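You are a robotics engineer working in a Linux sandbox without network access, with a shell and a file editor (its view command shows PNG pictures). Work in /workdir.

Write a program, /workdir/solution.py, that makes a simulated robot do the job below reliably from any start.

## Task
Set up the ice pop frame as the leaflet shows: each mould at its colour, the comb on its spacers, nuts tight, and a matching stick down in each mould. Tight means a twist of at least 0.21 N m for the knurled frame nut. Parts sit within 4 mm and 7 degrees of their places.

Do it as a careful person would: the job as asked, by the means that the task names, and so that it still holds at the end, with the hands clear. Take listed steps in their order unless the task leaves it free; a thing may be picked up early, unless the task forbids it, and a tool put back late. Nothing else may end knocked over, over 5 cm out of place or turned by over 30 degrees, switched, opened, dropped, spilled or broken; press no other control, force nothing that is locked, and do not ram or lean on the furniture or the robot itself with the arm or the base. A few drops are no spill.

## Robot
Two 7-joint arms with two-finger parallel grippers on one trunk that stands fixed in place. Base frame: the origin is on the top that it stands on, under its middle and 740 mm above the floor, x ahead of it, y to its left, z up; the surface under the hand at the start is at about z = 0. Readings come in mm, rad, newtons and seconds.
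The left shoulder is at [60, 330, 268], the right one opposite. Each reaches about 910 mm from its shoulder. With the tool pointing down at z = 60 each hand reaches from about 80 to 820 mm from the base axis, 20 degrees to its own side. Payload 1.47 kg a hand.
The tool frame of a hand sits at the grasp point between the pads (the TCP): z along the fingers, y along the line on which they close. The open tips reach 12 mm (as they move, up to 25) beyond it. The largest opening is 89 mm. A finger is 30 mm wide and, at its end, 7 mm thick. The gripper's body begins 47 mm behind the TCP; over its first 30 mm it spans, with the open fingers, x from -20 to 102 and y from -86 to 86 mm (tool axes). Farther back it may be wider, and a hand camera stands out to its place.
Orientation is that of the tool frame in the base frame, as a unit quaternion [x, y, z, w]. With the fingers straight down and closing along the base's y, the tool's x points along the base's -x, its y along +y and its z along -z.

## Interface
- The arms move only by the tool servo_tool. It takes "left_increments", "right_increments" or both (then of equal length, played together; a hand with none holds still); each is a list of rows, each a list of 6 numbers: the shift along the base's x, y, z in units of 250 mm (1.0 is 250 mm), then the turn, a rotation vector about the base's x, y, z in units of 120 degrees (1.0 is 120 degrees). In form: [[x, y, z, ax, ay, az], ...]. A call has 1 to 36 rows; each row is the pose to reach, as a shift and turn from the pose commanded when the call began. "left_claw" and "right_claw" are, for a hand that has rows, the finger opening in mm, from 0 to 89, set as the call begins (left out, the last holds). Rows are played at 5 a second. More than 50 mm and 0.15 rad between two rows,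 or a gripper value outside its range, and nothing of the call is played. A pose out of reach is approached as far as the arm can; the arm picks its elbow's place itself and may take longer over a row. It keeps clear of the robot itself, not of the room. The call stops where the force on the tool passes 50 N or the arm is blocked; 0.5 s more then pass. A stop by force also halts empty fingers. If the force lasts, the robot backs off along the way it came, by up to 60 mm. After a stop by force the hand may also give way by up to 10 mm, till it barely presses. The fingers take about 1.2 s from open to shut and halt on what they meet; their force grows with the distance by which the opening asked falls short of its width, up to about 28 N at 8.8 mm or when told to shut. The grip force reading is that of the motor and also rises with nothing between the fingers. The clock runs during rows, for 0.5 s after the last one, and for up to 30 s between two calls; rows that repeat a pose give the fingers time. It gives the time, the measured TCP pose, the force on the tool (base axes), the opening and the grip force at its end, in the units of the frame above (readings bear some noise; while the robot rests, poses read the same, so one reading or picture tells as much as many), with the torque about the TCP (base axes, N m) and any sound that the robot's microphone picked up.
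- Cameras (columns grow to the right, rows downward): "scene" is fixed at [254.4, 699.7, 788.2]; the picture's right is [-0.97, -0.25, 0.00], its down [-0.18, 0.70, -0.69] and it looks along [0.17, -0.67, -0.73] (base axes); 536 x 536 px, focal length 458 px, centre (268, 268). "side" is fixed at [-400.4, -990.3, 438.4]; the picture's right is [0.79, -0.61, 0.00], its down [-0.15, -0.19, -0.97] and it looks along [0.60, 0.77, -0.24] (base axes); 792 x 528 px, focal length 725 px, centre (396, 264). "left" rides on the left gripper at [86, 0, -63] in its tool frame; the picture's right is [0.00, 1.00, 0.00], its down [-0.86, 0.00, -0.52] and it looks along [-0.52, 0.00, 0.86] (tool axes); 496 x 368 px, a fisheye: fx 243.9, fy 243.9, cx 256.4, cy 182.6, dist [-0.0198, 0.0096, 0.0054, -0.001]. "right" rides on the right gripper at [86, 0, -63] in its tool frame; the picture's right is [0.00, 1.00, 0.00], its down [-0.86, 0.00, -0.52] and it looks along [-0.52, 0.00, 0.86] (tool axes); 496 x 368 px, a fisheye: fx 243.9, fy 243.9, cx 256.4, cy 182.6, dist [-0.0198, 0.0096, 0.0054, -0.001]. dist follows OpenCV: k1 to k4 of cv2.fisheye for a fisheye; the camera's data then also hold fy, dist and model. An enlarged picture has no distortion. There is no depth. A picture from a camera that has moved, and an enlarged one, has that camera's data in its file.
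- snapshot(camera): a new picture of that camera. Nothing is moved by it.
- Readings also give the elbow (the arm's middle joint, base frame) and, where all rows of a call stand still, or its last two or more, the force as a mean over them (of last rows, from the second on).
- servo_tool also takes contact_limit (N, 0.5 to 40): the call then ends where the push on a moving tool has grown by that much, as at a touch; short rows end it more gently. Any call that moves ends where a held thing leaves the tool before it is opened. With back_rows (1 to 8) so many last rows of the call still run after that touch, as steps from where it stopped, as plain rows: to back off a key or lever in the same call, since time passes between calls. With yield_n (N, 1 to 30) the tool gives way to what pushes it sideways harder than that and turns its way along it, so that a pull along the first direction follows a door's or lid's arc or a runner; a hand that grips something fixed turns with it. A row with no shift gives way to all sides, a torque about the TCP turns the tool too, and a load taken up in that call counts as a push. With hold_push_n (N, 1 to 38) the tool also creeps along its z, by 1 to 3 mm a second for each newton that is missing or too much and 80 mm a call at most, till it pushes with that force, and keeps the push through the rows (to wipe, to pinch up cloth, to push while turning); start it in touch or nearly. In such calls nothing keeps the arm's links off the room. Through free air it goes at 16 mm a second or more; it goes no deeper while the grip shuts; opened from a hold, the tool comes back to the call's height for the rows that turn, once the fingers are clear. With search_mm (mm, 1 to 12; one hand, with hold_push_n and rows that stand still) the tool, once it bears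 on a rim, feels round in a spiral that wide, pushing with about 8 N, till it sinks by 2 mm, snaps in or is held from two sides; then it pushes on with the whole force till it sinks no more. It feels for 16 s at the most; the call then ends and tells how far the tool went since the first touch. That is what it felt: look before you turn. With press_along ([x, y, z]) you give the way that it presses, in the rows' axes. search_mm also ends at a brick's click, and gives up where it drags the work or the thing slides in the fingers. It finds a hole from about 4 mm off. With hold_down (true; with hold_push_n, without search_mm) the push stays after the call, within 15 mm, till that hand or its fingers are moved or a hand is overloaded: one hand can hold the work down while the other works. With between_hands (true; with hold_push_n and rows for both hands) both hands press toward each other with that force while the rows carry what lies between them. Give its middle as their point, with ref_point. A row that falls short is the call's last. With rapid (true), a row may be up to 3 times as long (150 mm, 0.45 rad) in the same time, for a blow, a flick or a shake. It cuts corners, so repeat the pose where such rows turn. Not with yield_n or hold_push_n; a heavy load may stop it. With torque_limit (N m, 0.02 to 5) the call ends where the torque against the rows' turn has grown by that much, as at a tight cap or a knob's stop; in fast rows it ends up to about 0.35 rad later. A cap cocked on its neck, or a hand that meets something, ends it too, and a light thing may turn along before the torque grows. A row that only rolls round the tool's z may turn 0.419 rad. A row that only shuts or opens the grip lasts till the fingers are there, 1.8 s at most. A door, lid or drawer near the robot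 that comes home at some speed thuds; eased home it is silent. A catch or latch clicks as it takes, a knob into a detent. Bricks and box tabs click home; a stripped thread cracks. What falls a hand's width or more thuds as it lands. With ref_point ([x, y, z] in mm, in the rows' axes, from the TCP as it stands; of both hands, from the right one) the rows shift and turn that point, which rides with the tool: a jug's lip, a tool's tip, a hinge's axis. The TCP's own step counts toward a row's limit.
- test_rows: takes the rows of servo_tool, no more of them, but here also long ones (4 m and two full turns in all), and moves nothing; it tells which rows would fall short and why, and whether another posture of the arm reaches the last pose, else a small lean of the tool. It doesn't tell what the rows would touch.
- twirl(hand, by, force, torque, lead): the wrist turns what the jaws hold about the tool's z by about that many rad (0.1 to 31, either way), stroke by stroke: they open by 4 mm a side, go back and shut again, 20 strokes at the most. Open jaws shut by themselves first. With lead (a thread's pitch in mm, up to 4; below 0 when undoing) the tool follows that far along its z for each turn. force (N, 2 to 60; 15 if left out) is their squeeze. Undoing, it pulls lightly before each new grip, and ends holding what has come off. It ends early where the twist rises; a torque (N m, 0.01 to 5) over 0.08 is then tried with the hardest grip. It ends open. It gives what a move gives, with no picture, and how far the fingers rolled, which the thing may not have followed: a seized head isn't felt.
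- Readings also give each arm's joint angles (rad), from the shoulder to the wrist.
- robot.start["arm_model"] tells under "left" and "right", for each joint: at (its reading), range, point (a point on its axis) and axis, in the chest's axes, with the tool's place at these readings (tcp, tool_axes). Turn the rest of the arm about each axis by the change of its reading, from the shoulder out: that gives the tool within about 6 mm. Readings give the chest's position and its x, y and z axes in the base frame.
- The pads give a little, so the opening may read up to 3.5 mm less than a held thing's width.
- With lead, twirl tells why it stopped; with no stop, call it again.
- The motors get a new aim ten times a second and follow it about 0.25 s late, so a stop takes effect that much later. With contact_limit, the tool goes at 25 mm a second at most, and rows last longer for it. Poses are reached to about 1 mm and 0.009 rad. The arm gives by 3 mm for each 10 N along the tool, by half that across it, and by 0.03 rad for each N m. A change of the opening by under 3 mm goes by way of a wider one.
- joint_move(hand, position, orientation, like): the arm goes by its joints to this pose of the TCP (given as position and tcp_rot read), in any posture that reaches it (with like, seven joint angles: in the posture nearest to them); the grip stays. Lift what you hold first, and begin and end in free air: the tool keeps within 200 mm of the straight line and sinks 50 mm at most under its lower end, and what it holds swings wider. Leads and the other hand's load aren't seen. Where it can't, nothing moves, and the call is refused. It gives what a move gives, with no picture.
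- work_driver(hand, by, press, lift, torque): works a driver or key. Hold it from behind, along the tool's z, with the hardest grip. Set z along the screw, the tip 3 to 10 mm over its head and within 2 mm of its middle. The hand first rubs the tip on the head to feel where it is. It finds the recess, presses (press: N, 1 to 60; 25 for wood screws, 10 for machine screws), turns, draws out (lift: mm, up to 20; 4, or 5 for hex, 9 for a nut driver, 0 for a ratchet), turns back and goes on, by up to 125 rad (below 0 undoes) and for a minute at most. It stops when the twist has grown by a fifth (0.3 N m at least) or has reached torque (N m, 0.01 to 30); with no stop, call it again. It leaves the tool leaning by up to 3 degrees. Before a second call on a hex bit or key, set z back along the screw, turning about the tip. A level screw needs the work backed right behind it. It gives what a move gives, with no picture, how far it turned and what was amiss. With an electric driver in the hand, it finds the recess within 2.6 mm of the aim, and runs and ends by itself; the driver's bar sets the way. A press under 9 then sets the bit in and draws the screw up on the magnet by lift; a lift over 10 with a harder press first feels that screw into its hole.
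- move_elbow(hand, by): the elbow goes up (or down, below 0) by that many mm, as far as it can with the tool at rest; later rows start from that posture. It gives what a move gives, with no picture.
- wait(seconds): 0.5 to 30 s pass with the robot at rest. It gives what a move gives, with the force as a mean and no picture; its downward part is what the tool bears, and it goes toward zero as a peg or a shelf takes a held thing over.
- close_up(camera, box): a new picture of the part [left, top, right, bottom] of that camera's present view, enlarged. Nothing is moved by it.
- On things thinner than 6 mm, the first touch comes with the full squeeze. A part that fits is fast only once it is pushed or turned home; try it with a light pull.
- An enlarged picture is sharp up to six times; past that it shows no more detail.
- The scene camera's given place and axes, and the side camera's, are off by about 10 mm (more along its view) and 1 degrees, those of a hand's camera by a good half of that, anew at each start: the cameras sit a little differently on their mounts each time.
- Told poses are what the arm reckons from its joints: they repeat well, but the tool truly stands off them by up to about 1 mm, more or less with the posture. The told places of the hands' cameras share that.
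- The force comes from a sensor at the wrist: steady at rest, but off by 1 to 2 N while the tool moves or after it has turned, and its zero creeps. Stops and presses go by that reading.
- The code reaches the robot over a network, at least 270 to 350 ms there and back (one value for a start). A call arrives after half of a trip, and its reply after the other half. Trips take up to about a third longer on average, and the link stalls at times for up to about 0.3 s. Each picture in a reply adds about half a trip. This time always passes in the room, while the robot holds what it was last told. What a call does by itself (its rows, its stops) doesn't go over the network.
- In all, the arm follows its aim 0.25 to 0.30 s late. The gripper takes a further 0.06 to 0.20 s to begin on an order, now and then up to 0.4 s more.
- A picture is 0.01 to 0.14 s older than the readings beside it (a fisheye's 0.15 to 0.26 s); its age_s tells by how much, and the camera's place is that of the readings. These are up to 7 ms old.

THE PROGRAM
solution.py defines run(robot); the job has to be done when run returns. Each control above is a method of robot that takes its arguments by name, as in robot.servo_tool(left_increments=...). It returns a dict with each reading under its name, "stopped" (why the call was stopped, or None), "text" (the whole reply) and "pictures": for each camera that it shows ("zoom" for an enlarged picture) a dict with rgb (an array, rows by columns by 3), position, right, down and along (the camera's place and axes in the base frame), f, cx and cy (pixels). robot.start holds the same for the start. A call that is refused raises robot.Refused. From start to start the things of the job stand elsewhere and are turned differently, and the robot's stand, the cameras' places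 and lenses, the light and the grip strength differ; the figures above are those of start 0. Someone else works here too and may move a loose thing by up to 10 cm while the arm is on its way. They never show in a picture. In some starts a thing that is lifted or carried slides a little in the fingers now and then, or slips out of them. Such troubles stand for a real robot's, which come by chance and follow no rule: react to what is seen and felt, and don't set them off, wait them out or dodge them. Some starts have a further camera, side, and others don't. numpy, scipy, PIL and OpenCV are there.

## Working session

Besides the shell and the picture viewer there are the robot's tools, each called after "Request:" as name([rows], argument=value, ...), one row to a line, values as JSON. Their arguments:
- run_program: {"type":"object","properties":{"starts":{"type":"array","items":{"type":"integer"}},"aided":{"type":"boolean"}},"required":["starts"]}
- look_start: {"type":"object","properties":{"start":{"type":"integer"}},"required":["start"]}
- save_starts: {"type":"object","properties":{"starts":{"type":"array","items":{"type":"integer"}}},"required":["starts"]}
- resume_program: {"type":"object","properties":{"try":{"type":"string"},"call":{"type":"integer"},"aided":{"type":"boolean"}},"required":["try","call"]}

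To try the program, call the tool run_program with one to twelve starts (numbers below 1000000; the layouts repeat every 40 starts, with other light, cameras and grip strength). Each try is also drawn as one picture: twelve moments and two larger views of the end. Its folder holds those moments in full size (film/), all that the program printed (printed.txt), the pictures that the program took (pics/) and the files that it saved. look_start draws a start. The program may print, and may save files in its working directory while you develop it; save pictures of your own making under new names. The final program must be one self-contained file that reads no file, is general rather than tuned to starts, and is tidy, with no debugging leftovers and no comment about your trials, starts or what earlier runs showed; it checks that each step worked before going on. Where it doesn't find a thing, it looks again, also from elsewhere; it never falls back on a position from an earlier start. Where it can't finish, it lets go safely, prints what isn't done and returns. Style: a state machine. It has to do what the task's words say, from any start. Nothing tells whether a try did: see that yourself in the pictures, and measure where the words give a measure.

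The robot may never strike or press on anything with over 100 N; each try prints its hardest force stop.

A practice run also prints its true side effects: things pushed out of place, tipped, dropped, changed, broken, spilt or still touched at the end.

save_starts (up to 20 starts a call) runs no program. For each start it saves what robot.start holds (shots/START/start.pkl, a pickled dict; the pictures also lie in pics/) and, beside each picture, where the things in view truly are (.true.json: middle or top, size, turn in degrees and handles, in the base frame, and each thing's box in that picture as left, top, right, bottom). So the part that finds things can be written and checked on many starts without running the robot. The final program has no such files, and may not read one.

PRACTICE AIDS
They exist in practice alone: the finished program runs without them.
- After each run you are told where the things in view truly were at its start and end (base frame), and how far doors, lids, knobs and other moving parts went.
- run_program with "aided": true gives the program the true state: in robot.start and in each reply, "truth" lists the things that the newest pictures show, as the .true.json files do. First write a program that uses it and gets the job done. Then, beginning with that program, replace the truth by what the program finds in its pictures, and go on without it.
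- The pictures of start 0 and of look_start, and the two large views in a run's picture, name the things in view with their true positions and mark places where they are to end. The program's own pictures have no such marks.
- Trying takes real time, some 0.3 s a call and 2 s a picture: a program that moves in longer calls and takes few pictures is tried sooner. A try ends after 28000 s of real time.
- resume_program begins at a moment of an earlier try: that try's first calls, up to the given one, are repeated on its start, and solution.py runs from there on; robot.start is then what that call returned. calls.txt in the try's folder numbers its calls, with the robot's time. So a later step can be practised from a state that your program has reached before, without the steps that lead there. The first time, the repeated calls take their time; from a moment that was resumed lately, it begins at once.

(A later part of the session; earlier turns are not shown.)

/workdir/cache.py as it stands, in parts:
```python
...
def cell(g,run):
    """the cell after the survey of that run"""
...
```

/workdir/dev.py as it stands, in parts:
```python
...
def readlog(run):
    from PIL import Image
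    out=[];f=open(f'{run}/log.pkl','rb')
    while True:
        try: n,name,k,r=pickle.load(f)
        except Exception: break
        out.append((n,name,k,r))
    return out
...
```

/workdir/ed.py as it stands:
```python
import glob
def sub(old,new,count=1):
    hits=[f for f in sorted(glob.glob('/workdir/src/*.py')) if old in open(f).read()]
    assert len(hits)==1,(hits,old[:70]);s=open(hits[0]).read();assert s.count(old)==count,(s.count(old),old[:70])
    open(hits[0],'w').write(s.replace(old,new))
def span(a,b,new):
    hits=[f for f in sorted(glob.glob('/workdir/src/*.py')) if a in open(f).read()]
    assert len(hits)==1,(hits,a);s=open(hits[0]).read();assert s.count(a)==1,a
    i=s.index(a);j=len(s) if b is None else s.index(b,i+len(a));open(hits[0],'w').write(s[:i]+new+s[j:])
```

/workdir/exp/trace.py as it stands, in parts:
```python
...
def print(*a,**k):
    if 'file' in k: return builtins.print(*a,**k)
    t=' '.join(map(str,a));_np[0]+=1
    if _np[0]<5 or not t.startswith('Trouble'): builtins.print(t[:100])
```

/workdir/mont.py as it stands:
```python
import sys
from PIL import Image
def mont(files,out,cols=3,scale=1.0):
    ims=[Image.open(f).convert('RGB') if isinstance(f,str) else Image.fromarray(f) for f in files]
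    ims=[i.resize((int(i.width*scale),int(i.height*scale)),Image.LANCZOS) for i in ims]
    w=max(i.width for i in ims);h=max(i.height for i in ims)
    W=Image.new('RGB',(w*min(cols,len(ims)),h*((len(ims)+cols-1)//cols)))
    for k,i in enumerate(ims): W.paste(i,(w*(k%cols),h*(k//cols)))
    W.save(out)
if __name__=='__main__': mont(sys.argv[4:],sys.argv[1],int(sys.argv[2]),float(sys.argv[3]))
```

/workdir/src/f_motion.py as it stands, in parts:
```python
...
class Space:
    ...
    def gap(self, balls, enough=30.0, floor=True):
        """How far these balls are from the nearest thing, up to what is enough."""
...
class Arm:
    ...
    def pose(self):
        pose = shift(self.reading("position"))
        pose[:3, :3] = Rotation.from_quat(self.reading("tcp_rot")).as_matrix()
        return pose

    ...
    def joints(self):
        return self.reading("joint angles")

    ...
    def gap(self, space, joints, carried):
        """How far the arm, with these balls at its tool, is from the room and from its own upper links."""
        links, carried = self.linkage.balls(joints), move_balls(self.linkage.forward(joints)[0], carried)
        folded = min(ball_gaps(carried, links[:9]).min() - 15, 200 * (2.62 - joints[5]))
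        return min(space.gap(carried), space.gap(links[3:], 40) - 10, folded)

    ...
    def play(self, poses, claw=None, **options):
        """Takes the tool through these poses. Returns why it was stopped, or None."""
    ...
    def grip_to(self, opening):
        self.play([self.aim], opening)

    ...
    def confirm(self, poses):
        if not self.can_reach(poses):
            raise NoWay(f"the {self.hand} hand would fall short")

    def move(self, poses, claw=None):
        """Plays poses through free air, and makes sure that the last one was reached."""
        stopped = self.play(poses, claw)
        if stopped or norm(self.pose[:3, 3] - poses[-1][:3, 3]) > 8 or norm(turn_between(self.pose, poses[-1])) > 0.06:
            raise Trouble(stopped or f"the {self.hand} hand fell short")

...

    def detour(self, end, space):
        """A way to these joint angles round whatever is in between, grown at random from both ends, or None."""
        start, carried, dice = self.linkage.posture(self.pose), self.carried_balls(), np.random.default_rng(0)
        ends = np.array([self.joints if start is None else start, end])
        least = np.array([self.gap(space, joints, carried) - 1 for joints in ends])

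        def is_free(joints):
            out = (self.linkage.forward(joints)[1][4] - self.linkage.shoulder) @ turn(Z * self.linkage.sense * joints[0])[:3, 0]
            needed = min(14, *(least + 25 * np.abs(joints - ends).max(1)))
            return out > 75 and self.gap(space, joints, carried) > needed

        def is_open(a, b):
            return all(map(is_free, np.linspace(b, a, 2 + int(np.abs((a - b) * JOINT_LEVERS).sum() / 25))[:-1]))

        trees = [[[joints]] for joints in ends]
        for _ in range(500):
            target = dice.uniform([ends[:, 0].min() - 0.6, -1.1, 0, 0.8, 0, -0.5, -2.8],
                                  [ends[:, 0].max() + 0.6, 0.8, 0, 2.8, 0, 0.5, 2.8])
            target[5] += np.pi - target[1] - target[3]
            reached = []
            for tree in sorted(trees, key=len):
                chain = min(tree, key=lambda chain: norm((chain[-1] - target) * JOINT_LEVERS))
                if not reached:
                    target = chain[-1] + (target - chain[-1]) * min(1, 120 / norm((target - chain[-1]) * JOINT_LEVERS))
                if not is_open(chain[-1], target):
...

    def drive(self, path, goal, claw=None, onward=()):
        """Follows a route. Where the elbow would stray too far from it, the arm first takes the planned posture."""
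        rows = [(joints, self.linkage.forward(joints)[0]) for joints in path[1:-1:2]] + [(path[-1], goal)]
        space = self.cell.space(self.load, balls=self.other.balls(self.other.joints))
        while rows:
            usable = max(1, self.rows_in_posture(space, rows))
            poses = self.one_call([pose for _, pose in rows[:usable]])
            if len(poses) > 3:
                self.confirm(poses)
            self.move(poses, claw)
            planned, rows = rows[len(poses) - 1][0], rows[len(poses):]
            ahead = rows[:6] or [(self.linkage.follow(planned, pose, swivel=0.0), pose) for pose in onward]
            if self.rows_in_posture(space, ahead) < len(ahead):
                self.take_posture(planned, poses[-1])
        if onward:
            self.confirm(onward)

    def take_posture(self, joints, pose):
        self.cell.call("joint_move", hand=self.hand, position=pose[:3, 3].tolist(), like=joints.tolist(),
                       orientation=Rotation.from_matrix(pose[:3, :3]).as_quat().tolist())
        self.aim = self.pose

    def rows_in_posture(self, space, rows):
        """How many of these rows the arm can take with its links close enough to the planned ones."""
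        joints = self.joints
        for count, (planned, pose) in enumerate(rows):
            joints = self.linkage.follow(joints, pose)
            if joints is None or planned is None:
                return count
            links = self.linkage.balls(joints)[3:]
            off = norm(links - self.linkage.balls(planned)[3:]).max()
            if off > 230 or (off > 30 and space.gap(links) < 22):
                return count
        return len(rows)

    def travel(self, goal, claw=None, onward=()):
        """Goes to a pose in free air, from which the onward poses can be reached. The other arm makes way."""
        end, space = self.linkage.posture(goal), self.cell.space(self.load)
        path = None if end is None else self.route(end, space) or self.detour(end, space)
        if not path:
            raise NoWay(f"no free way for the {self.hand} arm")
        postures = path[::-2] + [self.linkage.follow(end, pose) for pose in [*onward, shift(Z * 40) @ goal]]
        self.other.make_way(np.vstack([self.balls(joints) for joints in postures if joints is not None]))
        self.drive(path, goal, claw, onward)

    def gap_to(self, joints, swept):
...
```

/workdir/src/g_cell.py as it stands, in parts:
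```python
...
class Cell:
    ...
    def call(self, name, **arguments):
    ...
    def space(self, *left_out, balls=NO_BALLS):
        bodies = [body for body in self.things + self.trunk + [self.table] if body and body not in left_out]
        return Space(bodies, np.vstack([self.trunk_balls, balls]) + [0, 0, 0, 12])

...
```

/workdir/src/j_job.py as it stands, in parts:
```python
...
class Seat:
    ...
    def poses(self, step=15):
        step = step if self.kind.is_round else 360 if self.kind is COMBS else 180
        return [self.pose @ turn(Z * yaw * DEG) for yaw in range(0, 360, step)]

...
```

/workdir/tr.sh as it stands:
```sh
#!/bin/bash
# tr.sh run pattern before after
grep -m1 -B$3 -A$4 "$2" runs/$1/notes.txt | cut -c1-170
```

```bash
cd /workdir && cp -r src bak/src5 && grep -h "refused" runs/025_start*/notes.txt | cut -c1-260 | sort | uniq -c; cat src/e_arm.py; cat d33.py
```

```text
      1  39    90 TROUBLE survey joint_move was refused: it found no way there; nothing moved
      1  39    90 TROUBLE travel joint_move was refused: it found no way there; nothing moved
      1 163   305 TROUBLE carry joint_move was refused: it found no way there; nothing moved
      1 163   305 TROUBLE travel joint_move was refused: it found no way there; nothing moved
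      1 234   418 TROUBLE carry joint_move was refused: it found no way there; nothing moved
      1 234   418 TROUBLE travel joint_move was refused: it found no way there; nothing moved


# ---------------------------------------------------------------- the arms' kinematics

class Linkage:
    """One arm's joints: where they put the tool and the links, and which angles reach a pose."""

    def __init__(self, model, chest):
        self.told = np.array(model["at"])
        self.low, self.high = np.array(model["range"]).T
        self.points = apply(chest, model["point"])
        self.axes = unit(np.array(model["axis"]) @ chest[:3, :3].T)
        self.tool = shift(apply(chest, model["tcp"]))
        self.tool[:3, :3] = Rotation.from_matrix(chest[:3, :3] @ np.array(model["tool_axes"]).T).as_matrix()
        self.cross = np.array([np.cross(np.eye(3), axis) for axis in self.axes])
        self.shoulder = self.points[0]
        self.sense = np.sign(self.axes[0, 2])

    def forward(self, joints):
        """The tool's pose, and a point on and the direction of each joint's axis."""
        change = (joints - self.told)[:, None, None]
        steps = np.tile(np.eye(4), (7, 1, 1))
        steps[:, :3, :3] += np.sin(change) * self.cross + (1 - np.cos(change)) * self.cross @ self.cross
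        steps[:, :3, 3] = self.points - np.einsum("kij,kj->ki", steps[:, :3, :3], self.points)
        links = np.array(list(itertools.accumulate(steps, np.matmul)))
        points = np.einsum("kij,kj->ki", links[:, :3, :3], self.points) + links[:, :3, 3]
        return links[-1] @ self.tool, points, np.einsum("kij,kj->ki", links[:, :3, :3], self.axes)

    def follow(self, joints, pose, swivel=1.0):
        """The angles that reach this pose by the least change, or None. Without swivel the elbow keeps its side."""
        share = np.array([1, 1, swivel, 1, 1, 1, 1])
        for _ in range(25):
            tool, points, axes = self.forward(joints)
            error = np.r_[(pose[:3, 3] - tool[:3, 3]) / 300, cv2.Rodrigues(pose[:3, :3] @ tool[:3, :3].T)[0][:, 0]]
            if np.abs(error).max() < 1e-3:
                inside = np.all((joints > self.low + 0.04) & (joints < self.high - 0.04))
                return joints if inside and norm(points[4] - points[1]) < 643 else None
            rates = np.r_[np.cross(axes, tool[:3, 3] - points).T / 300, axes.T] * share
            step = share * (rates.T @ np.linalg.solve(rates @ rates.T + 5e-4 * np.eye(6), error))
            joints = joints + step * min(1, 0.5 / np.abs(step).max())
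        return None

    def posture(self, pose):
        """The angles for this pose with the elbow straight up, or None."""
        out = apply(pose, [0, 0, -247]) - self.shoulder
        if not 140 < norm(out) < 725:
            return None
        far = norm(out[:2])
        shoulder, elbow = np.interp(far, [190, 400, 720], [-1.1, 0, 1.1]), np.interp(far, [190, 400, 720], [3, 2.4, 0.8])
        joints = np.array([self.sense * heading(out), shoulder, 0, elbow, 0, np.pi - shoulder - elbow, 0])
        rest = self.forward(joints)[0][:3, :3].T @ pose[:3, :3]
        joints[6] = self.sense * np.arctan2(rest[1, 0] - rest[0, 1], rest[0, 0] + rest[1, 1])
        joints = self.follow(joints, pose, swivel=0.0)
        return joints if joints is not None and np.all(np.abs(joints[4:]) < [2.2, 2.45, 2.85]) else None

    def balls(self, joints):
        """Balls that cover the moving links, from the upper arm to the wrist."""
        _, p, a = self.forward(joints)
        _, side, up, elbow, out, wrist, _ = a * self.sense
        return np.array([[*centre, radius] for centre, radius in [
            (p[1] + 70 * side, 55), (p[1] + 70 * up + 70 * side, 52), (p[1] + 135 * up + 45 * side, 58),
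            (p[1] + 190 * up, 52), (p[2] - 50 * up - 45 * elbow, 58), (p[3], 52), (p[3] - 72 * elbow, 55),
            (p[4] - 290 * out - 60 * elbow, 55), (p[4] - 235 * out - 25 * elbow, 55), (p[4] - 180 * out, 48),
            (p[4] - 125 * out - 35 * wrist, 48), (p[4] - 65 * out - 65 * wrist, 42), (p[4] - 60 * wrist, 45),
            (p[4], 48)]])

    def column(self):
        return np.array([[*self.shoulder[:2], z, 50] for z in range(0, 280, 30)])
from dev import *
import sys
g=load();globals().update(g)
def one(run):
    S=states(run);out=[]
    for prev,st in zip(S,S[1:]):
        if st[1]!='aim': continue
        c,V=views_of(g,run,st[0],st[0]-1);part=restore(g,c,prev)
        if part.kind.name not in sys.argv[1]: continue
        arm=V[0].arm;start=part.pose;others=c.things;views=V[::-1]
        pads = arm.pose @ shift(Z * (tip_reach(arm.opening) - 7))
        sight = pads @ turn(Y * -46 * DEG);s='%s %d %s %s'%(run[-3:],st[0],arm.hand[0],part.colour[0])
        for angle, span, freedom, skew in [(0,0,.1,0),(0,0,2,0),(0,0,2,5)]:
            part.pose=start;roll=.3
            spread = 3, 0.5, freedom, roll + skew, 0.3 + 2 * freedom, 0.3 + skew
            fit(views, [Freedom(part, spread, sight)], others, (10 + 2 * skew, 6 + skew, 3 + skew // 2, 2, 2))
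            I=inverse(arm.pose);A,B=I@start,I@part.pose
            s+=' [%.1f %.1f %.1f|%.1f %.1f %.1f] %.2f'%(*(B[:3,3]-A[:3,3]),*turn_between(A,B)/DEG,support(views, part, others, within=0.3)[0])
        out.append(s)
    return '\n'.join(out[:3])
from multiprocessing import Pool
with Pool(2) as p:
    for o in p.imap(one,sys.argv[2:]): print(o)
```

```bash
cd /workdir && grep -l "refused" runs/025_start*/notes.txt; for r in 41 48 63; do ./tr.sh 025_start$r refused 6 5; echo; done; cat dev.py
```

```text
runs/025_start41/notes.txt
runs/025_start48/notes.txt
runs/025_start63/notes.txt
 39    90 REFUSED joint_move it found no way there; nothing moved
 39    90 TROUBLE travel joint_move was refused: it found no way there; nothing moved
 39    90 TROUBLE survey joint_move was refused: it found no way there; nothing moved
 39    90   recover cpu 0.0
 94   195 survey cpu 32 (371.3 38.2 0.0|-0.0 0.0 -81.0) (-2.3 1.7 -2.4|0.3 -0.5 0.2) (-0.4 -2.2 7.2|-0.1 -0.1 -0.3) missing 0 [] []
 94   195 == orange mould (317.3 335.1 8.0|-0.0 -0.0 90.0) left w56/70 p0 r0 cost 2.3 -> orange mould at -120 mm cpu 0.1
 98   202     refit orange mould [-0.1 -0.2 0.0|0.0 -0.0 0.1] 0.99

219   393     refit white spacer [-0.1 -0.0 -0.2|0.3 0.3 0.6] 0.93
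219   393 == blue comb (150.6 47.9 0.0|-0.0 -0.0 -84.0) left w36/50 p0 r0 cost 1.1 -> blue comb at +0 mm cpu 0.0
227   409     refit blue comb [-0.4 0.4 -0.0|-0.0 -0.0 0.1] 0.93
229   414   grip 36.0 [0.4 0.9 2. ]
231   416     detour 28 cpu 0.0
234   418 REFUSED joint_move it found no way there; nothing moved
234   418 TROUBLE travel joint_move was refused: it found no way there; nothing moved
234   418 TROUBLE carry joint_move was refused: it found no way there; nothing moved
235   421   recover cpu 0.1
242   426     load [0.1 -0.2 0.2|-0.0 0.0 0.1] 0.86 844
243   430   lower [0.4 -0.4 -0.2|-0.2 0.0 -0.4] [0.2 0.  1.2] [-0.15  0.01 -0.06]
246   432     refit blue comb [-0.1 0.1 -0.0|-0.0 -0.0 -0.0] 0.92

148   271     frame True [-0.1 0.3 -0.5|0.0 0.0 -0.0] 0.98 149
148   271     refit green mould [-0.8 -0.6 -0.3|-0.2 0.2 0.2] 1.02
148   271 == green mould (225.0 390.0 0.0|0.0 0.0 106.6) right w56/70 p-10 r0 cost 11.1 -> green mould at -24 mm cpu 0.2
154   285     refit green mould [0.7 0.7 0.0|0.0 0.0 0.1] 0.94
156   291   grip 56.0 [ 0.1 -0.1  0.1]
163   305 REFUSED joint_move it found no way there; nothing moved
163   305 TROUBLE travel joint_move was refused: it found no way there; nothing moved
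163   305 TROUBLE carry joint_move was refused: it found no way there; nothing moved
164   308   recover cpu 0.0
173   317     load [0.1 -0.2 0.2|-0.1 -0.5 0.1] 0.87 606
174   321   lower [-0.7 0.7 0.3|0.2 0.2 0.2] [-0.1 -0.1  1.7] [0.   0.01 0.  ]
177   324     refit green mould [-0.5 -1.4 0.0|0.0 0.0 0.3] 0.95

import numpy as np,cv2,pickle,glob
from mont import mont
def load(*parts):
    g={}
    for f in sorted(glob.glob('/workdir/src/*.py')):
        if (not parts and not f.split('/')[-1].startswith('z')) or f.split('/')[-1][0] in parts: exec(compile(open(f).read(),f,'exec'),g)
    return g
def overlay(g,view,bodies,others=(),up=2,crop=None,reach=3):
    im=cv2.resize(np.uint8(np.clip(view.rgb,0,255)),None,fx=up,fy=up,interpolation=cv2.INTER_CUBIC);allp=[]
    for b in bodies:
        t=g['Trace'](view,b,others,reach)
        if not len(t.index): continue
        o,c=t.edges();allp.append(t.pixels)
        for p,oo,cc in zip(t.pixels,o,c):
            cv2.circle(im,tuple(np.int32(((p+.5)*up-.5)*16)),14,(0,255,0) if cc>0 and abs(oo)<1.2 else (255,0,0),-1,cv2.LINE_AA,4)
    if crop and allp:
        P=np.vstack(allp)*up;c=(P.min(0)+P.max(0))/2;r=np.ptp(P,axis=0).max()/2*1.2+8
        im=cv2.warpAffine(im,np.array([[1,0,r-c[0]],[0,1,r-c[1]]])*crop/(2*r),(crop,crop))
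    return im
def show(T): 
    from scipy.spatial.transform import Rotation
    return '(%.1f %.1f %.1f | %.2f %.2f %.2f)'%(*T[:3,3],*Rotation.from_matrix(T[:3,:3]).as_euler('xyz',degrees=True))
def pinhole(P,f=230):
    K=np.array([[P['f'],0,P['cx']-.5],[0,P['f'],P['cy']-.5],[0,0,1]]);N=np.array([[f,0,247.5],[0,f,199.5],[0,0,1.]])
    return dict(P,rgb=cv2.fisheye.undistortImage(P['rgb'],K,np.array(P['dist'],float),Knew=N,new_size=(496,400)),f=f,cx=248,cy=200)
def readlog(run):
    from PIL import Image
    out=[];f=open(f'{run}/log.pkl','rb')
    while True:
        try: n,name,k,r=pickle.load(f)
        except Exception: break
        out.append((n,name,k,r))
    return out
_zoom={}
def withrgb(run,n,r):
    from PIL import Image
    if run not in _zoom: _zoom[run]=dict(zip([e[0] for e in readlog(run) if e[1]=='close_up' and not isinstance(e[3],str)],sorted(int(f.split('/')[-1].split('_')[0]) for f in glob.glob(f'{run}/pics/*_zoom.png'))))
    n=_zoom[run].get(n,n)
    return dict(r,pictures={c:dict(p,rgb=np.array(Image.open(f'{run}/pics/{n:03d}_{c}.png').convert('RGB'))) for c,p in r.get('pictures',{}).items()})
def views_of(g,run,upto=10**9,frm=0):
    L=readlog(run)
    class Stub:
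        class Refused(Exception): pass
        start=withrgb(run,0,L[0][3])
        def close_up(s,**k): return s.next
    r=Stub();c=g['Cell'](r);V=[]
    for n,name,k,rep in L[1:]:
        if n>upto: break
        if isinstance(rep,str): continue
        if name=='close_up':
            if n<frm: continue
            r.next=withrgb(run,n,rep);a=c.arms[k['camera']=='right'];v=a.picture();v.n=n;v.arm=a;v.tool=a.pose;v.opening=a.opening;V.append(v)
        else: c.readings.update(rep)
    return c,V
def truth_error(g,s,p):
    from lay import things
    name={'mould':'pop mould','stick':'pop stick','comb':'comb','spacer':'spacer','nut':'nut'}[p.kind.name]
    T=[t for t in things(s%40) if name in t['name'] and (p.colour in t['name'] or p.colour in('white','blue'))]
    if not T: return '%s %s t%.0f'%(p.kind.name,p.middle.round(),g['tilt_of'](p.pose)*57.3),0
    t=min(T,key=lambda t:np.linalg.norm(t['centre']-p.middle));d=p.middle-t['centre'];dy=(g['heading'](p.pose[:3,0])*57.3-t['yaw']+90)%180-90 if not p.kind.is_round and t['tilt']<30 else 0;dt=g['tilt_of'](p.pose)*57.3-t['tilt']
    return '%s %s d%s y%.0f t%.0f/%.0f'%(p,np.int32(t['centre']),d.round(1),dy,dt+t['tilt'],t['tilt']),max(np.linalg.norm(d),abs(dy)/(6 if p.kind.name=='stick' else 2),abs(dt)/2)
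def states(run):
    out=[];f=open(f'{run}/states.pkl','rb')
    while True:
        try: out.append(pickle.load(f))
        except Exception: return out
def restore(g,c,st):
    K={k.shape:k for k,_,_ in g['PARTS']};c.things=[]
    for name,col,pose,rest,seat in st[2]:
        sh=g[name]
        if sh in K: b=g['Part'](K[sh],col,pose);b.at_rest=rest;b.seat=seat or None
        else: b=g['Body'](sh,pose,col)
        if name=='TABLE': c.table=b
        else: c.things.append(b)
        if name=='FRAME': c.frame=b
    for a,m in zip(c.arms,st[3]): a.mount.pose=m
    return None if st[4] is None else c.things[st[4]]
def at(g,run,n,before=False,frm=None):
    S=states(run);st=[s for s in S if s[0]>=n];st=st[0] if st and not before else [s for s in S if s[0]<n][-1]
    c,V=views_of(g,run,n,n if frm is None else frm);p=restore(g,c,st);return c,V,p
```

```bash
cd /workdir && cat > d34.py <<'E'
from dev import *
np.set_printoptions(precision=2,suppress=True,linewidth=200)
import sys
for run in sorted(glob.glob('runs/02[2-9]_*')):
    L=readlog(run);last={}
    for i,(n,name,k,r) in enumerate(L):
        if name=='joint_move':
            h=k['hand'];print(run[5:],n,'REF' if isinstance(r,str) else 'ok ',np.array(last[h+'_joint angles']),np.array(k['like']),'' if isinstance(r,str) else (np.array(r[h+'_joint angles']),round(r['t']-last['t'],1)))
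        if not isinstance(r,str): last.update(r)
E
python3 d34.py | tail -40; cat mkres.py; ls exp
```

```text
025_start63 512 ok  [-0.24 -0.99  0.62  2.28  0.19  1.74  1.43] [ 0.73 -0.7   0.09  2.28 -0.2   1.75  2.04] (array([ 0.67, -0.7 ,  0.13,  2.28, -0.18,  1.74,  2.01]), 2.1)
025_start63 546 ok  [ 1.54 -0.77 -0.91  1.98 -0.25  1.88 -0.16] [ 0.12 -0.34  0.03  1.99  0.17  1.85 -0.78] (array([ 0.13, -0.34,  0.02,  1.99,  0.17,  1.85, -0.78]), 2.6)
025_start63 573 ok  [-0.84 -0.84  0.88  2.11  0.28  1.56  1.1 ] [ 0.4  -0.4   0.07  2.11 -0.29  1.57  1.71] (array([ 0.37, -0.4 ,  0.1 ,  2.11, -0.28,  1.56,  1.7 ]), 2.4)
025_start63 590 ok  [ 0.95 -1.18 -0.41  2.44 -0.39  1.77  0.23] [ 0.17 -1.   -0.08  2.47 -0.03  1.63 -0.32] (array([ 0.16, -0.99, -0.07,  2.47, -0.03,  1.63, -0.33]), 2.0)
025_start63 593 ok  [ 0.51 -1.23 -0.3   2.52  0.09  1.7  -0.94] [-0.23 -1.11 -0.01  2.49  0.39  1.86 -1.49] (array([-0.27, -1.11,  0.  ,  2.48,  0.41,  1.87, -1.51]), 2.1)
025_start63 622 ok  [-0.43 -0.87  0.73  2.16  0.15  1.85  1.35] [ 0.82 -0.53 -0.04  2.16 -0.22  1.88  2.02] (array([ 0.76, -0.53,  0.  ,  2.16, -0.21,  1.87,  1.99]), 2.4)
025_start63 657 ok  [ 1.5  -0.76 -0.93  1.97 -0.23  1.87 -0.34] [ 0.06 -0.33  0.04  1.98  0.19  1.85 -0.95] (array([ 0.07, -0.33,  0.03,  1.97,  0.19,  1.85, -0.95]), 2.7)
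025_start63 692 ok  [-0.25 -1.14  0.64  2.24  0.12  1.77  1.41] [ 0.57 -0.76  0.31  2.23 -0.24  1.82  2.01] (array([ 0.55, -0.77,  0.31,  2.23, -0.24,  1.81,  2.  ]), 2.0)
025_start63 705 ok  [ 1.57 -1.   -0.39  2.25 -0.4   1.93  0.28] [ 0.59 -0.86  0.05  2.28 -0.05  1.75 -0.33] (array([ 0.58, -0.86,  0.06,  2.28, -0.05,  1.75, -0.34]), 2.2)
025_start63 732 ok  [-0.55 -1.12  0.46  2.48  0.36  1.35  0.03] [ 0.35 -0.94 -0.01  2.49 -0.27  1.32  0.67] (array([ 0.33, -0.94,  0.  ,  2.49, -0.26,  1.31,  0.65]), 2.1)
025_start63 754 ok  [-0.84  0.72  2.1   2.22 -0.65  1.15  0.26] [ 0.81 -0.3   0.16  2.26  0.18  0.97 -0.39] (array([ 0.8 , -0.3 ,  0.17,  2.25,  0.18,  0.98, -0.39]), 3.3)
025_start63 831 ok  [ 1.43 -0.78 -1.    1.94 -0.3   1.55 -1.4 ] [ 0.38 -0.28 -0.37  1.94  0.24  1.55 -1.92] (array([ 0.37, -0.28, -0.37,  1.94,  0.24,  1.54, -1.92]), 2.3)
025_start63 855 ok  [ 0.04 -0.91  0.55  2.27  0.07  1.83  0.87] [ 1.13 -0.69 -0.08  2.24 -0.27  1.91  1.52] (array([ 1.12, -0.69, -0.08,  2.24, -0.26,  1.91,  1.51]), 2.3)
025_start64 25 ok  [ 0.45 -0.83 -0.83  1.97 -0.13  1.99 -1.95] [-0.8  -0.41 -0.09  1.97  0.19  2.01 -2.61] (array([-0.74, -0.42, -0.13,  1.97,  0.18,  2.01, -2.59]), 2.4)
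025_start64 31 ok  [-0.54 -0.89  0.78  2.5   0.63  1.41  0.37] [ 0.57 -0.58 -0.08  2.54  0.01  1.17  0.97] (array([ 0.54, -0.58, -0.06,  2.54,  0.02,  1.17,  0.95]), 2.2)
025_start64 179 ok  [-2.34  0.35 -0.61  1.2   0.2   1.66  0.14] [-2.79  0.3   0.    1.2   0.    1.64  0.26] (array([-2.72,  0.3 , -0.09,  1.2 ,  0.03,  1.64,  0.25]), 2.4)
025_start64 208 ok  [-0.51 -0.63  1.7   2.23  1.06  1.3  -2.54] [ 1.33  0.12  0.    2.29  0.52  0.89 -2.17] (array([ 1.29,  0.12,  0.04,  2.3 ,  0.53,  0.88, -2.17]), 3.1)
025_start64 246 ok  [-1.75  0.44 -1.01  1.19  0.37  1.69 -0.96] [-2.44  0.3   0.    1.2   0.    1.64 -0.74] (array([-2.39,  0.3 , -0.07,  1.2 ,  0.02,  1.64, -0.75]), 2.1)
025_start64 296 ok  [ 0.04 -0.94 -0.65  2.44 -0.09  1.69 -1.93] [-0.74 -0.7  -0.14  2.44  0.22  1.73 -2.42] (array([-0.67, -0.7 , -0.18,  2.44,  0.2 ,  1.72, -2.38]), 2.6)
025_start64 321 ok  [-0.39 -1.15  0.71  2.75  0.6   1.55  0.35] [ 0.33 -0.87  0.16  2.8   0.14  1.31  0.86] (array([ 0.32, -0.87,  0.17,  2.8 ,  0.15,  1.31,  0.85]), 1.8)
025_start64 376 ok  [-1.53 -0.71  0.73  1.58  0.52  2.06  0.52] [-0.07 -0.36  0.    1.63  0.    1.88  1.12] (array([-0.07, -0.37,  0.  ,  1.63,  0.01,  1.88,  1.11]), 3.5)
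025_start66 25 ok  [ 0.69 -0.93 -0.61  2.2  -0.02  1.68 -1.36] [-0.32 -0.65 -0.07  2.17  0.39  1.81 -1.94] (array([-0.33, -0.65, -0.07,  2.17,  0.39,  1.81, -1.95]), 2.2)
025_start66 59 ok  [-2.92  0.61  1.84  2.19 -0.69  1.58 -0.79] [-2.11 -0.16  0.8   2.23 -0.14  1.3  -1.31] (array([-2.15, -0.16,  0.84,  2.23, -0.13,  1.3 , -1.32]), 2.2)
025_start66 193 ok  [ 0.65 -0.5   0.53  1.05  0.46  2.54 -2.77] [ 2.06 -0.33  0.    1.11  0.08  2.39 -2.16] (array([ 2.  , -0.33,  0.03,  1.11,  0.09,  2.39, -2.18]), 2.6)
025_start66 241 ok  [ 0.44 -0.68 -0.44  3.05 -0.45  0.94 -0.2 ] [ 0.1  -0.64  0.    3.06 -0.11  0.87 -0.44] (array([ 0.1 , -0.64,  0.  ,  3.06, -0.12,  0.87, -0.44]), 1.6)
025_start66 391 ok  [ 1.27  0.33 -0.57  1.53 -0.17  1.62  2.19] [ 0.9   0.29 -0.12  1.52 -0.29  1.64  2.28] (array([ 0.89,  0.29, -0.11,  1.52, -0.29,  1.65,  2.28]), 1.5)
025_start66 413 ok  [ 1.69 -0.74 -1.19  2.07 -0.43  1.22 -0.71] [ 0.24 -0.17 -0.07  2.08  0.33  1.18 -1.32] (array([ 0.25, -0.17, -0.07,  2.08,  0.33,  1.18, -1.31]), 2.9)
025_start66 464 ok  [ 2.3   0.84 -1.66  1.8   0.51  1.46  1.05] [ 1.25  0.12 -0.18  1.82 -0.27  1.37  1.66] (array([ 1.24,  0.12, -0.17,  1.82, -0.27,  1.37,  1.66]), 2.8)
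025_start66 494 ok  [-0.21 -0.81  0.95  2.27  0.27  1.23  1.06] [ 0.95 -0.39  0.08  2.26 -0.4   1.27  1.65] (array([ 0.97, -0.39,  0.07,  2.27, -0.41,  1.27,  1.66]), 2.4)
025_start68 19 ok  [-0.96 -0.86 -0.66  2.13  0.07  1.71 -1.54] [-2.01 -0.57 -0.08  2.1   0.44  1.89 -2.1 ] (array([-1.9 , -0.57, -0.15,  2.1 ,  0.41,  1.86, -2.06]), 2.9)
025_start68 24 ok  [-0.29 -1.27  0.18  2.4  -0.3   2.12  1.59] [ 0.52 -1.19 -0.02  2.34 -0.34  2.36  2.3 ] (array([ 0.43, -1.19,  0.  ,  2.35, -0.34,  2.33,  2.21]), 1.8)
025_start68 34 ok  [-1.55 -0.79  1.1   2.11  0.74  1.59 -0.61] [-0.03 -0.24 -0.05  2.16  0.1   1.28 -0.04] (array([-0.02, -0.24, -0.05,  2.16,  0.1 ,  1.28, -0.04]), 2.7)
025_start68 163 ok  [-1.52 -0.01 -0.92  1.9  -0.    1.24  2.5 ] [-2.44  0.    0.    1.9   0.    1.24  2.5 ] (array([-1.52, -0.  , -0.92,  1.9 ,  0.  ,  1.24,  2.5 ]), 2.0)
025_start68 173 ok  [-1.52  0.   -0.92  1.9  -0.    1.25  2.5 ] [-2.44  0.    0.    1.9   0.    1.24  2.5 ] (array([-1.52,  0.  , -0.92,  1.9 , -0.  ,  1.25,  2.5 ]), 2.0)
025_start68 224 ok  [-1.82  0.42 -0.91  1.19  0.33  1.69  2.3 ] [-2.44  0.3   0.    1.2   0.    1.64  2.5 ] (array([-2.38,  0.3 , -0.09,  1.2 ,  0.03,  1.64,  2.48]), 1.9)
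025_start68 283 ok  [-1.04 -0.01 -1.4   1.9  -0.01  1.24  1.33] [-2.44  0.    0.    1.9   0.    1.24  1.33] (array([-1.04, -0.01, -1.39,  1.9 , -0.01,  1.24,  1.33]), 2.5)
025_start68 296 ok  [-1.7   0.5  -1.12  1.18  0.45  1.72  1.08] [-2.44  0.3   0.    1.2   0.    1.64  1.33] (array([-2.38,  0.3 , -0.08,  1.19,  0.02,  1.65,  1.32]), 2.2)
025_start68 338 ok  [-0.83 -0.85  0.99  2.27  0.73  1.46  1.39] [ 0.33 -0.37  0.15  2.32  0.1   1.17  1.95] (array([ 0.32, -0.37,  0.16,  2.32,  0.1 ,  1.17,  1.95]), 2.4)
025_start68 426 ok  [ 1.16  0.96 -0.12  0.65  0.19  1.39  2.61] [ 1.16  0.96 -0.12  0.64  0.19  1.4   2.61] (array([ 1.16,  0.96, -0.12,  0.64,  0.19,  1.4 ,  2.61]), 1.9)
025_start68 659 ok  [-0.8  -0.85  0.93  2.23  0.67  1.52  1.43] [ 0.38 -0.41  0.1   2.27  0.05  1.26  1.99] (array([ 0.39, -0.41,  0.1 ,  2.28,  0.05,  1.25,  2.  ]), 3.2)
# mkres.py RUN n : writes exp/res.py, which restores the knowledge that the run had at its state ending with call n
from dev import *
import sys,base64,zlib
run,n=sys.argv[1],int(sys.argv[2]);L=readlog(run);st=[s for s in states(run) if s[0]<=n][-1]
cur={}
for e in L:
    if e[0]<=n and isinstance(e[3],dict): cur.update(e[3])
cur['pictures']=L[0][3]['pictures']
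def plain(x):
    if isinstance(x,(np.ndarray,np.generic)): return x.tolist()
    if isinstance(x,dict): return {k:plain(v) for k,v in x.items()}
    if isinstance(x,(list,tuple)): return [plain(v) for v in x]
    return x
print('state',st[0],st[1],'t',cur['t'])
open('exp/res.py','w').write('''
_ST=%r
_CUR=%r
def resumed(robot):
    global _SF
    _SF=open('states.pkl','wb')
    r=Logged(robot);r.start=dict(_CUR,**{k:v for k,v in robot.start.items() if k!='pictures'})
    for p in r.start['pictures'].values(): p['rgb']=np.zeros((368,496,3),np.uint8)
    r.f.seek(0);r.f.truncate();r.put('start',{},r.start)
    job=Job(r);c=job.cell;K={k.shape:k for k,_,_ in PARTS}
    for name,col,pose,rest,seat in _ST[2]:
        sh=globals()[name];pose=np.array(pose)
        if sh in K: b=Part(K[sh],col,pose);b.at_rest=rest
        else: b=Body(sh,pose,col)
        if name=='TABLE': c.table=b
        else: c.things.append(b)
        if name=='FRAME': c.frame=b
    for a,m in zip(c.arms,_ST[3]): a.mount.pose=np.array(m)
    job.seats=seats_for(c,'orange pink green orange green pink'.split())
    return job
def run(robot):
    job=resumed(robot);job.survey=job.choose
    try: job.run()
    finally: print('t',LOG.t,'calls',LOG.n)
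'''%(plain(st),plain(cur)))
base.py
col.py
dp.py
drop.py
handshape.py
kin.py
logtail.py
mountL0.pkl
mounts0.pkl
probe.py
res.py
survey.py
trace.py
x1.py
```

```bash
cd /workdir && python3 d34.py > v/jm.txt; grep REF v/jm.txt; wc -l v/jm.txt; cat exp/trace.py exp/logtail.py
```

```text
025_start41 39 REF [-2.94  0.57  1.81  2.18 -0.66  1.56 -0.44] [-2.16 -0.14  0.82  2.23 -0.15  1.3  -0.93] 
025_start48 234 REF [-0.57  0.78  1.89  2.4  -0.8   1.2   0.2 ] [ 1.17 -0.2   0.    2.46  0.    0.91 -0.43] 
025_start63 163 REF [-0.96 -0.89 -1.31  1.83 -0.84  1.6   2.68] [-2.79  0.    0.    1.9   0.    1.24  2.05] 
217 v/jm.txt
def _sh(T): return '(%.1f %.1f %.1f|%.1f %.1f %.1f)'%(*T[:3,3],*Rotation.from_matrix(T[:3,:3]).as_euler('xyz',degrees=True))
def _d(A,B): return '[%.1f %.1f %.1f|%.1f %.1f %.1f]'%(*(B[:3,3]-A[:3,3]),*turn_between(A,B)/DEG)
def _wrap(cls,name,after):
    f=getattr(cls,name)
    @functools.wraps(f)
    def w(s,*a,**k):
        gen=after(s,*a,**k);next(gen);t=time.process_time()
        try: r=f(s,*a,**k)
        except Trouble as e: LOG.note('TROUBLE',name,str(e)[:200]);raise
        try: gen.send((r,time.process_time()-t))
        except StopIteration: pass
        return r
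    setattr(cls,name,w)
def _state(name):
    def after(s):
        r,dt=yield
        p=s.transfer;c=s.cell
        pickle.dump((LOG.n,name,[(next(k for k,v in globals().items() if v is b.shape),b.colour,b.pose,getattr(b,'at_rest',None),bool(getattr(b,'seat',None))) for b in c.things+[c.table]],[a.mount.pose for a in c.arms],c.things.index(p.part) if p and p.part in c.things else None),_SF);_SF.flush()
        if name=='survey':
            LOG.note('survey cpu %.0f'%dt,_sh(c.frame.pose),*[_sh(a.mount.pose) for a in c.arms],'missing',len(s.lookout.missing()[0]),[(k.name,cc) for k,cc in s.lookout.missing()[1]],[str(b)+_sh(b.pose) for b in c.parts() if not b.at_rest])
        elif name=='choose' and r==s.approach: LOG.note('== %s %s %s w%d/%d p%d r%d cost %.1f -> %s cpu %.1f'%(p.part,_sh(p.part.pose),p.arm.hand,p.grip.width,p.grip.opening,p.grip.pitch,p.grip.roll,p.cost,p.seat or _sh(p.goal),dt))
        elif name=='grip': LOG.note('  grip',p.arm.opening,p.arm.reading('wrist_force'))
        elif name in('lower','tighten','feel'): LOG.note(' ',name,_d(p.goal,p.part.pose),p.arm.reading('wrist_force'),p.arm.reading('moment'))
        elif name in('recover','inspect','give_up','finish') or dt>3: LOG.note(' ',name,'cpu %.1f'%dt)
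    return after
for _n in 'survey choose approach grip lift carry aim lower feel tighten release check recover inspect finish give_up drag'.split():
    if hasattr(Job,_n): _wrap(Job,_n,_state(_n))
def _refit(s,views,*a,**k):
    p=s.pose;r,dt=yield
    if len(views)<3: LOG.note('    refit',s,_d(p,s.pose),'%.2f'%r)
_wrap(Part,'refit',_refit)
def _fl(s,arm,view,**k):
    p=arm.load.pose;r,dt=yield
    I=inverse(arm.pose);G=shift(Z*arm.load.kind.grip_height);LOG.note('    load',_d(I@p@G,I@arm.load.pose@G),'%.2f %d'%support(view if isinstance(view,list) else [view],arm.load,s.cell.things,.3))
_wrap(Lookout,'fit_load',_fl)
def _ff(s,views,*a,**k):
    p=s.cell.frame.pose;r,dt=yield
    LOG.note('    frame',r,_d(p,s.cell.frame.pose),'%.2f %d'%support(views,s.cell.frame,s.cell.things,.8))
_wrap(Lookout,'fit_frame',_ff)
def run(robot):
    global _SF
    _SF=open('states.pkl','wb')
    job=Job(Logged(robot))
    try: job.run()
    finally: print('t',LOG.t,'calls',LOG.n)
def _tv(s,*a,**k):
    r,dt=yield
    if dt>2: LOG.note('    travel cpu %.1f'%dt)
_wrap(Arm,'travel',_tv)
def _dt(s,*a,**k):
    r,dt=yield
    LOG.note('    detour',r and len(r),'cpu %.1f'%dt)
_wrap(Arm,'detour',_dt)
import builtins
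_np=[0]
def print(*a,**k):
    if 'file' in k: return builtins.print(*a,**k)
    t=' '.join(map(str,a));_np[0]+=1
    if _np[0]<5 or not t.startswith('Trouble'): builtins.print(t[:100])


# ======== dev only
import pickle, time, traceback
class Logged:
    def __init__(s, robot):
        s.r, s.start, s.Refused, s.n, s.t = robot, robot.start, robot.Refused, 0, 0
        s.f = open('log.pkl', 'wb'); s.txt = open('notes.txt', 'w'); s.put('start', {}, robot.start); globals()['LOG'] = s
    def put(s, name, k, r):
        if isinstance(r, dict):
            s.t = r.get('t', s.t)
            r = dict(r, pictures={c: {a: b for a, b in p.items() if a != 'rgb'} for c, p in r.get('pictures', {}).items()})
        pickle.dump((s.n, name, k, r), s.f); s.f.flush()
    def note(s, *a): print('%3d %5.0f' % (s.n, s.t), *a, file=s.txt, flush=True)
    def __getattr__(s, name):
        def f(**k):
            s.n += 1
            try: r = getattr(s.r, name)(**k)
            except s.r.Refused as e: s.put(name, k, str(e)); s.note('REFUSED', name, e); raise
            s.put(name, k, r)
            if r.get('stopped'): s.note('stopped', name, r['stopped'][:230])
            return r
        return f
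```

```bash
cd /workdir && cat > solution.py <<'E'
import numpy as np
def run(robot):
    s=robot.start
    print(s['left_joint angles'],s['left_elbow'],s['left_position'],s['t'])
    for by in (300,100,50):
        try:
            r=robot.move_elbow(hand='left',by=by);print(by,r['left_joint angles'],r['left_elbow'],r['left_position'],r['t'],r['stopped'])
        except robot.Refused as e: print(by,'refused',e)
E
```

```text
(no output)
```

Request:
resume_program(try="runs/025_start48", call=233)

```text
start 48: the program ran to its end; ended at 422 s after 3 calls; force stops 0; side effects: pop comb is still touched; picture: runs/026_start48/film.png
truly, at the start (base frame, mm): ice pop frame middle [324.0, -23.0, 65.0], turned -78.0 degrees; orange pop mould middle [555.0, 270.0, 42.0], turned -113.0 degrees; pink pop mould middle [317.0, 225.0, 50.0], turned -90.0 degrees; green pop mould middle [378.0, 453.0, 42.0], turned -47.0 degrees; orange pop mould middle [317.0, 285.0, 50.0], turned -90.0 degrees; green pop mould middle [403.0, 225.0, 50.0], turned -90.0 degrees; pink pop mould middle [562.0, 361.0, 42.0], turned 13.0 degrees; orange pop stick middle [297.0, -401.0, 62.0], turned -116.0 degrees; pink pop stick middle [372.0, -384.0, 62.0], turned -116.0 degrees; green pop stick middle [351.0, -427.0, 62.0], turned -116.0 degrees; orange pop stick middle [393.0, -341.0, 62.0], turned -116.0 degrees; green pop stick middle [339.0, -314.0, 62.0], turned -116.0 degrees; pink pop stick middle [318.0, -358.0, 62.0], turned -116.0 degrees; stick comb middle [151.0, 49.0, 6.0], turned -84.0 degrees; spacer middle [220.0, 223.0, 11.0], turned -50.0 degrees; spacer middle [200.0, -306.0, 11.0], turned 135.0 degrees
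truly, at the end (base frame, mm): ice pop frame middle [324.0, -23.0, 65.0], turned -78.0 degrees; orange pop mould middle [330.0, -46.0, 52.0], turned -78.0 degrees; pink pop mould middle [351.0, -140.0, 52.0], turned -77.0 degrees; green pop mould middle [320.0, 0.0, 52.0], turned -77.0 degrees; orange pop mould middle [300.0, 94.0, 52.0], turned -77.0 degrees; green pop mould middle [341.0, -94.0, 52.0], turned -78.0 degrees; pink pop mould middle [310.0, 47.0, 52.0], turned -78.0 degrees; orange pop stick middle [297.0, -401.0, 62.0], turned -116.0 degrees; pink pop stick middle [372.0, -384.0, 62.0], turned -116.0 degrees; green pop stick middle [351.0, -427.0, 62.0], turned -116.0 degrees; orange pop stick middle [393.0, -341.0, 62.0], turned -116.0 degrees; green pop stick middle [339.0, -314.0, 62.0], turned -116.0 degrees; pink pop stick middle [318.0, -358.0, 62.0], turned -116.0 degrees; stick comb middle [207.0, -18.0, 142.0], turned -92.0 degrees; spacer middle [289.0, 143.0, 91.0], turned -34.0 degrees; spacer middle [361.0, -189.0, 91.0], turned 86.0 degrees
[-0.569, 0.782, 1.888, 2.398, -0.796, 1.201, 0.201] [250.9, 393.0, 487.1] [207.5, -18.8, 161.6] 418.0
300 [-1.367, 0.243, 2.553, 2.454, -0.168, 0.915, -0.295] [93.9, 352.0, 563.0] [207.5, -19.1, 161.2] 419.8 None
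100 [-1.365, 0.244, 2.55, 2.454, -0.169, 0.915, -0.293] [95.0, 352.0, 563.0] [207.6, -19.1, 161.7] 420.9 None
50 [-1.365, 0.244, 2.55, 2.454, -0.169, 0.915, -0.293] [94.3, 352.0, 563.0] [207.6, -19.1, 161.6] 422.1 None
```

```bash
cd /workdir && cat > /tmp/e1.py <<'E'
from ed import *
sub('''    def move(self, poses, claw=None):
        """Plays poses through free air, and makes sure that the last one was reached."""
        stopped = self.play(poses, claw)
''','''    def move(self, poses, **options):
        """Plays poses through free air, and makes sure that the last one was reached."""
        stopped = self.play(poses, **options)
''')
sub('''    def detour(self, end, space):
        """A way to these joint angles round whatever is in between, grown at random from both ends, or None."""
''','''    def detour(self, end, space):
        """A way to these joint angles round whatever is in between, with ample room if possible, or None."""
        return self.grow_way(end, space, 25) or self.grow_way(end, space, 12)

    def grow_way(self, end, space, room):
        """A way that keeps this much room, grown at random from both of its ends, or None."""
''')
sub("needed = min(14, *(least","needed = min(room, *(least")
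sub("for _ in range(500):\n            target","for _ in range(400):\n            target")
sub("def drive(self, path, goal, claw=None, onward=()):","def drive(self, path, goal, onward=()):")
sub("            self.move(poses, claw)\n","            self.move(poses)\n")
sub('''                self.take_posture(planned, poses[-1])
        if onward:
            self.confirm(onward)

    def take_posture(self, joints, pose):
        self.cell.call("joint_move", hand=self.hand, position=pose[:3, 3].tolist(), like=joints.tolist(),
                       orientation=Rotation.from_matrix(pose[:3, :3]).as_quat().tolist())
        self.aim = self.pose
''','''                self.take_posture(planned, poses[-1])

    def take_posture(self, joints, pose):
        """Goes over to these joint angles for the same pose, or failing that lifts the elbow out of harm's way."""
        try:
            self.cell.call("joint_move", hand=self.hand, position=pose[:3, 3].tolist(), like=joints.tolist(),
                           orientation=Rotation.from_matrix(pose[:3, :3]).as_quat().tolist())
        except Trouble:
            self.cell.call("move_elbow", hand=self.hand, by=300)
        self.aim = self.pose
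''')
sub("if off > 230 or (off > 30 and space.gap(links) < 22):","if off > 230 or (off > 30 and space.gap(links) < 22) or abs(joints[2]) > max(1.3, abs(planned[2]) + 0.5):")
sub('''    def travel(self, goal, claw=None, onward=()):
        """Goes to a pose in free air, from which the onward poses can be reached. The other arm makes way."""
''','''    def travel(self, goal, opening=None, onward=()):
        """Goes to a pose in free air, from which the onward poses can be reached. The other arm makes way.

        The fingers close to the opening before the way, or open to it after it.
        """
        if opening and opening < self.opening - 1:
            self.grip_to(opening)
''')
sub('''        self.drive(path, goal, claw, onward)
''','''        self.drive(path, goal, onward)
        if opening and opening > self.opening + 1:
            self.grip_to(opening)
        if onward:
            self.confirm(onward)
''')
E
python3 /tmp/e1.py 2>&1 | tail -3 || true; cd /workdir && PYTHONPATH=. python3 /tmp/e1.py; grep -n "claw" src/*.py
```

```text
src/f_motion.py:159:    def play(self, poses, claw=None, **options):
src/f_motion.py:161:        if claw is not None:
src/f_motion.py:162:            options[f"{self.hand}_claw"] = float(claw)Traceback (most recent call last):
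  File "/tmp/e1.py", line 2, in <module>
    sub('''    def move(self, poses, claw=None):
    ~~~^^^^^^^^^^^^^^^^^^^^^^^^^^^^^^^^^^^^^^^^^
            """Plays poses through free air, and makes sure that the last one was reached."""
            ^^^^^^^^^^^^^^^^^^^^^^^^^^^^^^^^^^^^^^^^^^^^^^^^^^^^^^^^^^^^^^^^^^^^^^^^^^^^^^^^^
    ...<3 lines>...
            stopped = self.play(poses, **options)
            ^^^^^^^^^^^^^^^^^^^^^^^^^^^^^^^^^^^^^
    ''')
    ^^^^
  File "/workdir/ed.py", line 4, in sub
    assert len(hits)==1,(hits,old[:70]);s=open(hits[0]).read();assert s.count(old)==count,(s.count(old),old[:70])
           ^^^^^^^^^^^^
AssertionError: ([], '    def move(self, poses, claw=None):\n        """Plays poses through f')
```

```bash
cd /workdir && grep -h -B1 -A3 "    load" runs/025_start48/notes.txt | grep -v "^--" | awk '$1>330' | cut -c1-150 | head -40; ./tr.sh 025_start58 "doesn't go" 12 2
```

```text
363   906   grip 16.0 [-0.1  0.2  0.1]
370   912     load [-0.5 0.6 -0.5|-0.1 -0.2 -0.0] 0.58 502
370   912     frame True [-0.1 -0.0 0.5|-0.0 -0.0 0.0] 0.98 122
371   919   lower [0.1 0.6 0.6|0.2 -0.1 -0.1] [-0.3 -0.2  2.9] [-0.05 -0.02  0.  ]
374   922     frame True [0.0 0.0 -0.3|-0.0 -0.0 0.0] 0.94 133
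383   934   grip 16.0 [0.  0.1 0.1]
390   940     load [2.4 0.3 -1.5|-0.2 -3.8 0.0] 0.76 506
390   940     frame True [-0.1 0.1 0.4|-0.0 -0.0 -0.0] 0.97 159
391   945 stopped servo_tool stopped in row 7 (right hand): the force on the tool changed by as much as was asked; the commanded pose now lies on the 
391   945   lower [0.4 0.4 71.1|0.2 0.1 -0.1] [-0.6 -0.2  0.6] [-0.01  0.    0.  ]
317   780     load [0.2 0.2 0.2|0.1 -0.3 -0.1] 0.73 558
317   780     frame True [0.1 1.2 0.5|-0.0 0.0 0.1] 0.99 156
318   787   lower [-0.1 -0.6 -0.4|-0.0 -0.2 -0.1] [ 0.5 -0.3  0.3] [0.01 0.06 0.  ]
321   790     frame True [-0.0 0.2 -0.5|-0.0 0.0 -0.0] 0.96 153
321   790     refit orange stick [-0.6 -3.0 -3.5|-2.9 0.4 1.6] 0.79
321   790 == orange stick (402.6 -319.8 4.0|0.0 0.0 108.8) right w16/30 p0 r0 cost 1.4 -> orange stick at -120 mm cpu 0.0
325   793     refit orange stick [1.2 0.1 -0.0|0.0 0.0 1.7] 0.80
327   799   grip 16.1 [ 0.1 -0.1 -0.2]
336   810     load [2.8 -0.5 -1.5|-0.0 -4.8 -0.1] 0.70 504
336   810     frame True [-0.7 -0.5 0.4|-0.0 0.0 -0.1] 0.98 123
337   815 stopped servo_tool stopped in row 7 (right hand): the force on the tool changed by as much as was asked; the commanded pose now lies on the row's line, as far a
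337   815   lower [0.5 -0.6 71.0|-0.2 -0.2 0.2] [ 0.  -0.2  0.7] [-0.04  0.02  0.  ]
339   835 TROUBLE feel the orange stick doesn't go into its seat
340   837 TROUBLE recover there is no place to set the orange stick down
341   840 TROUBLE recover there is no place to set the orange stick down
```

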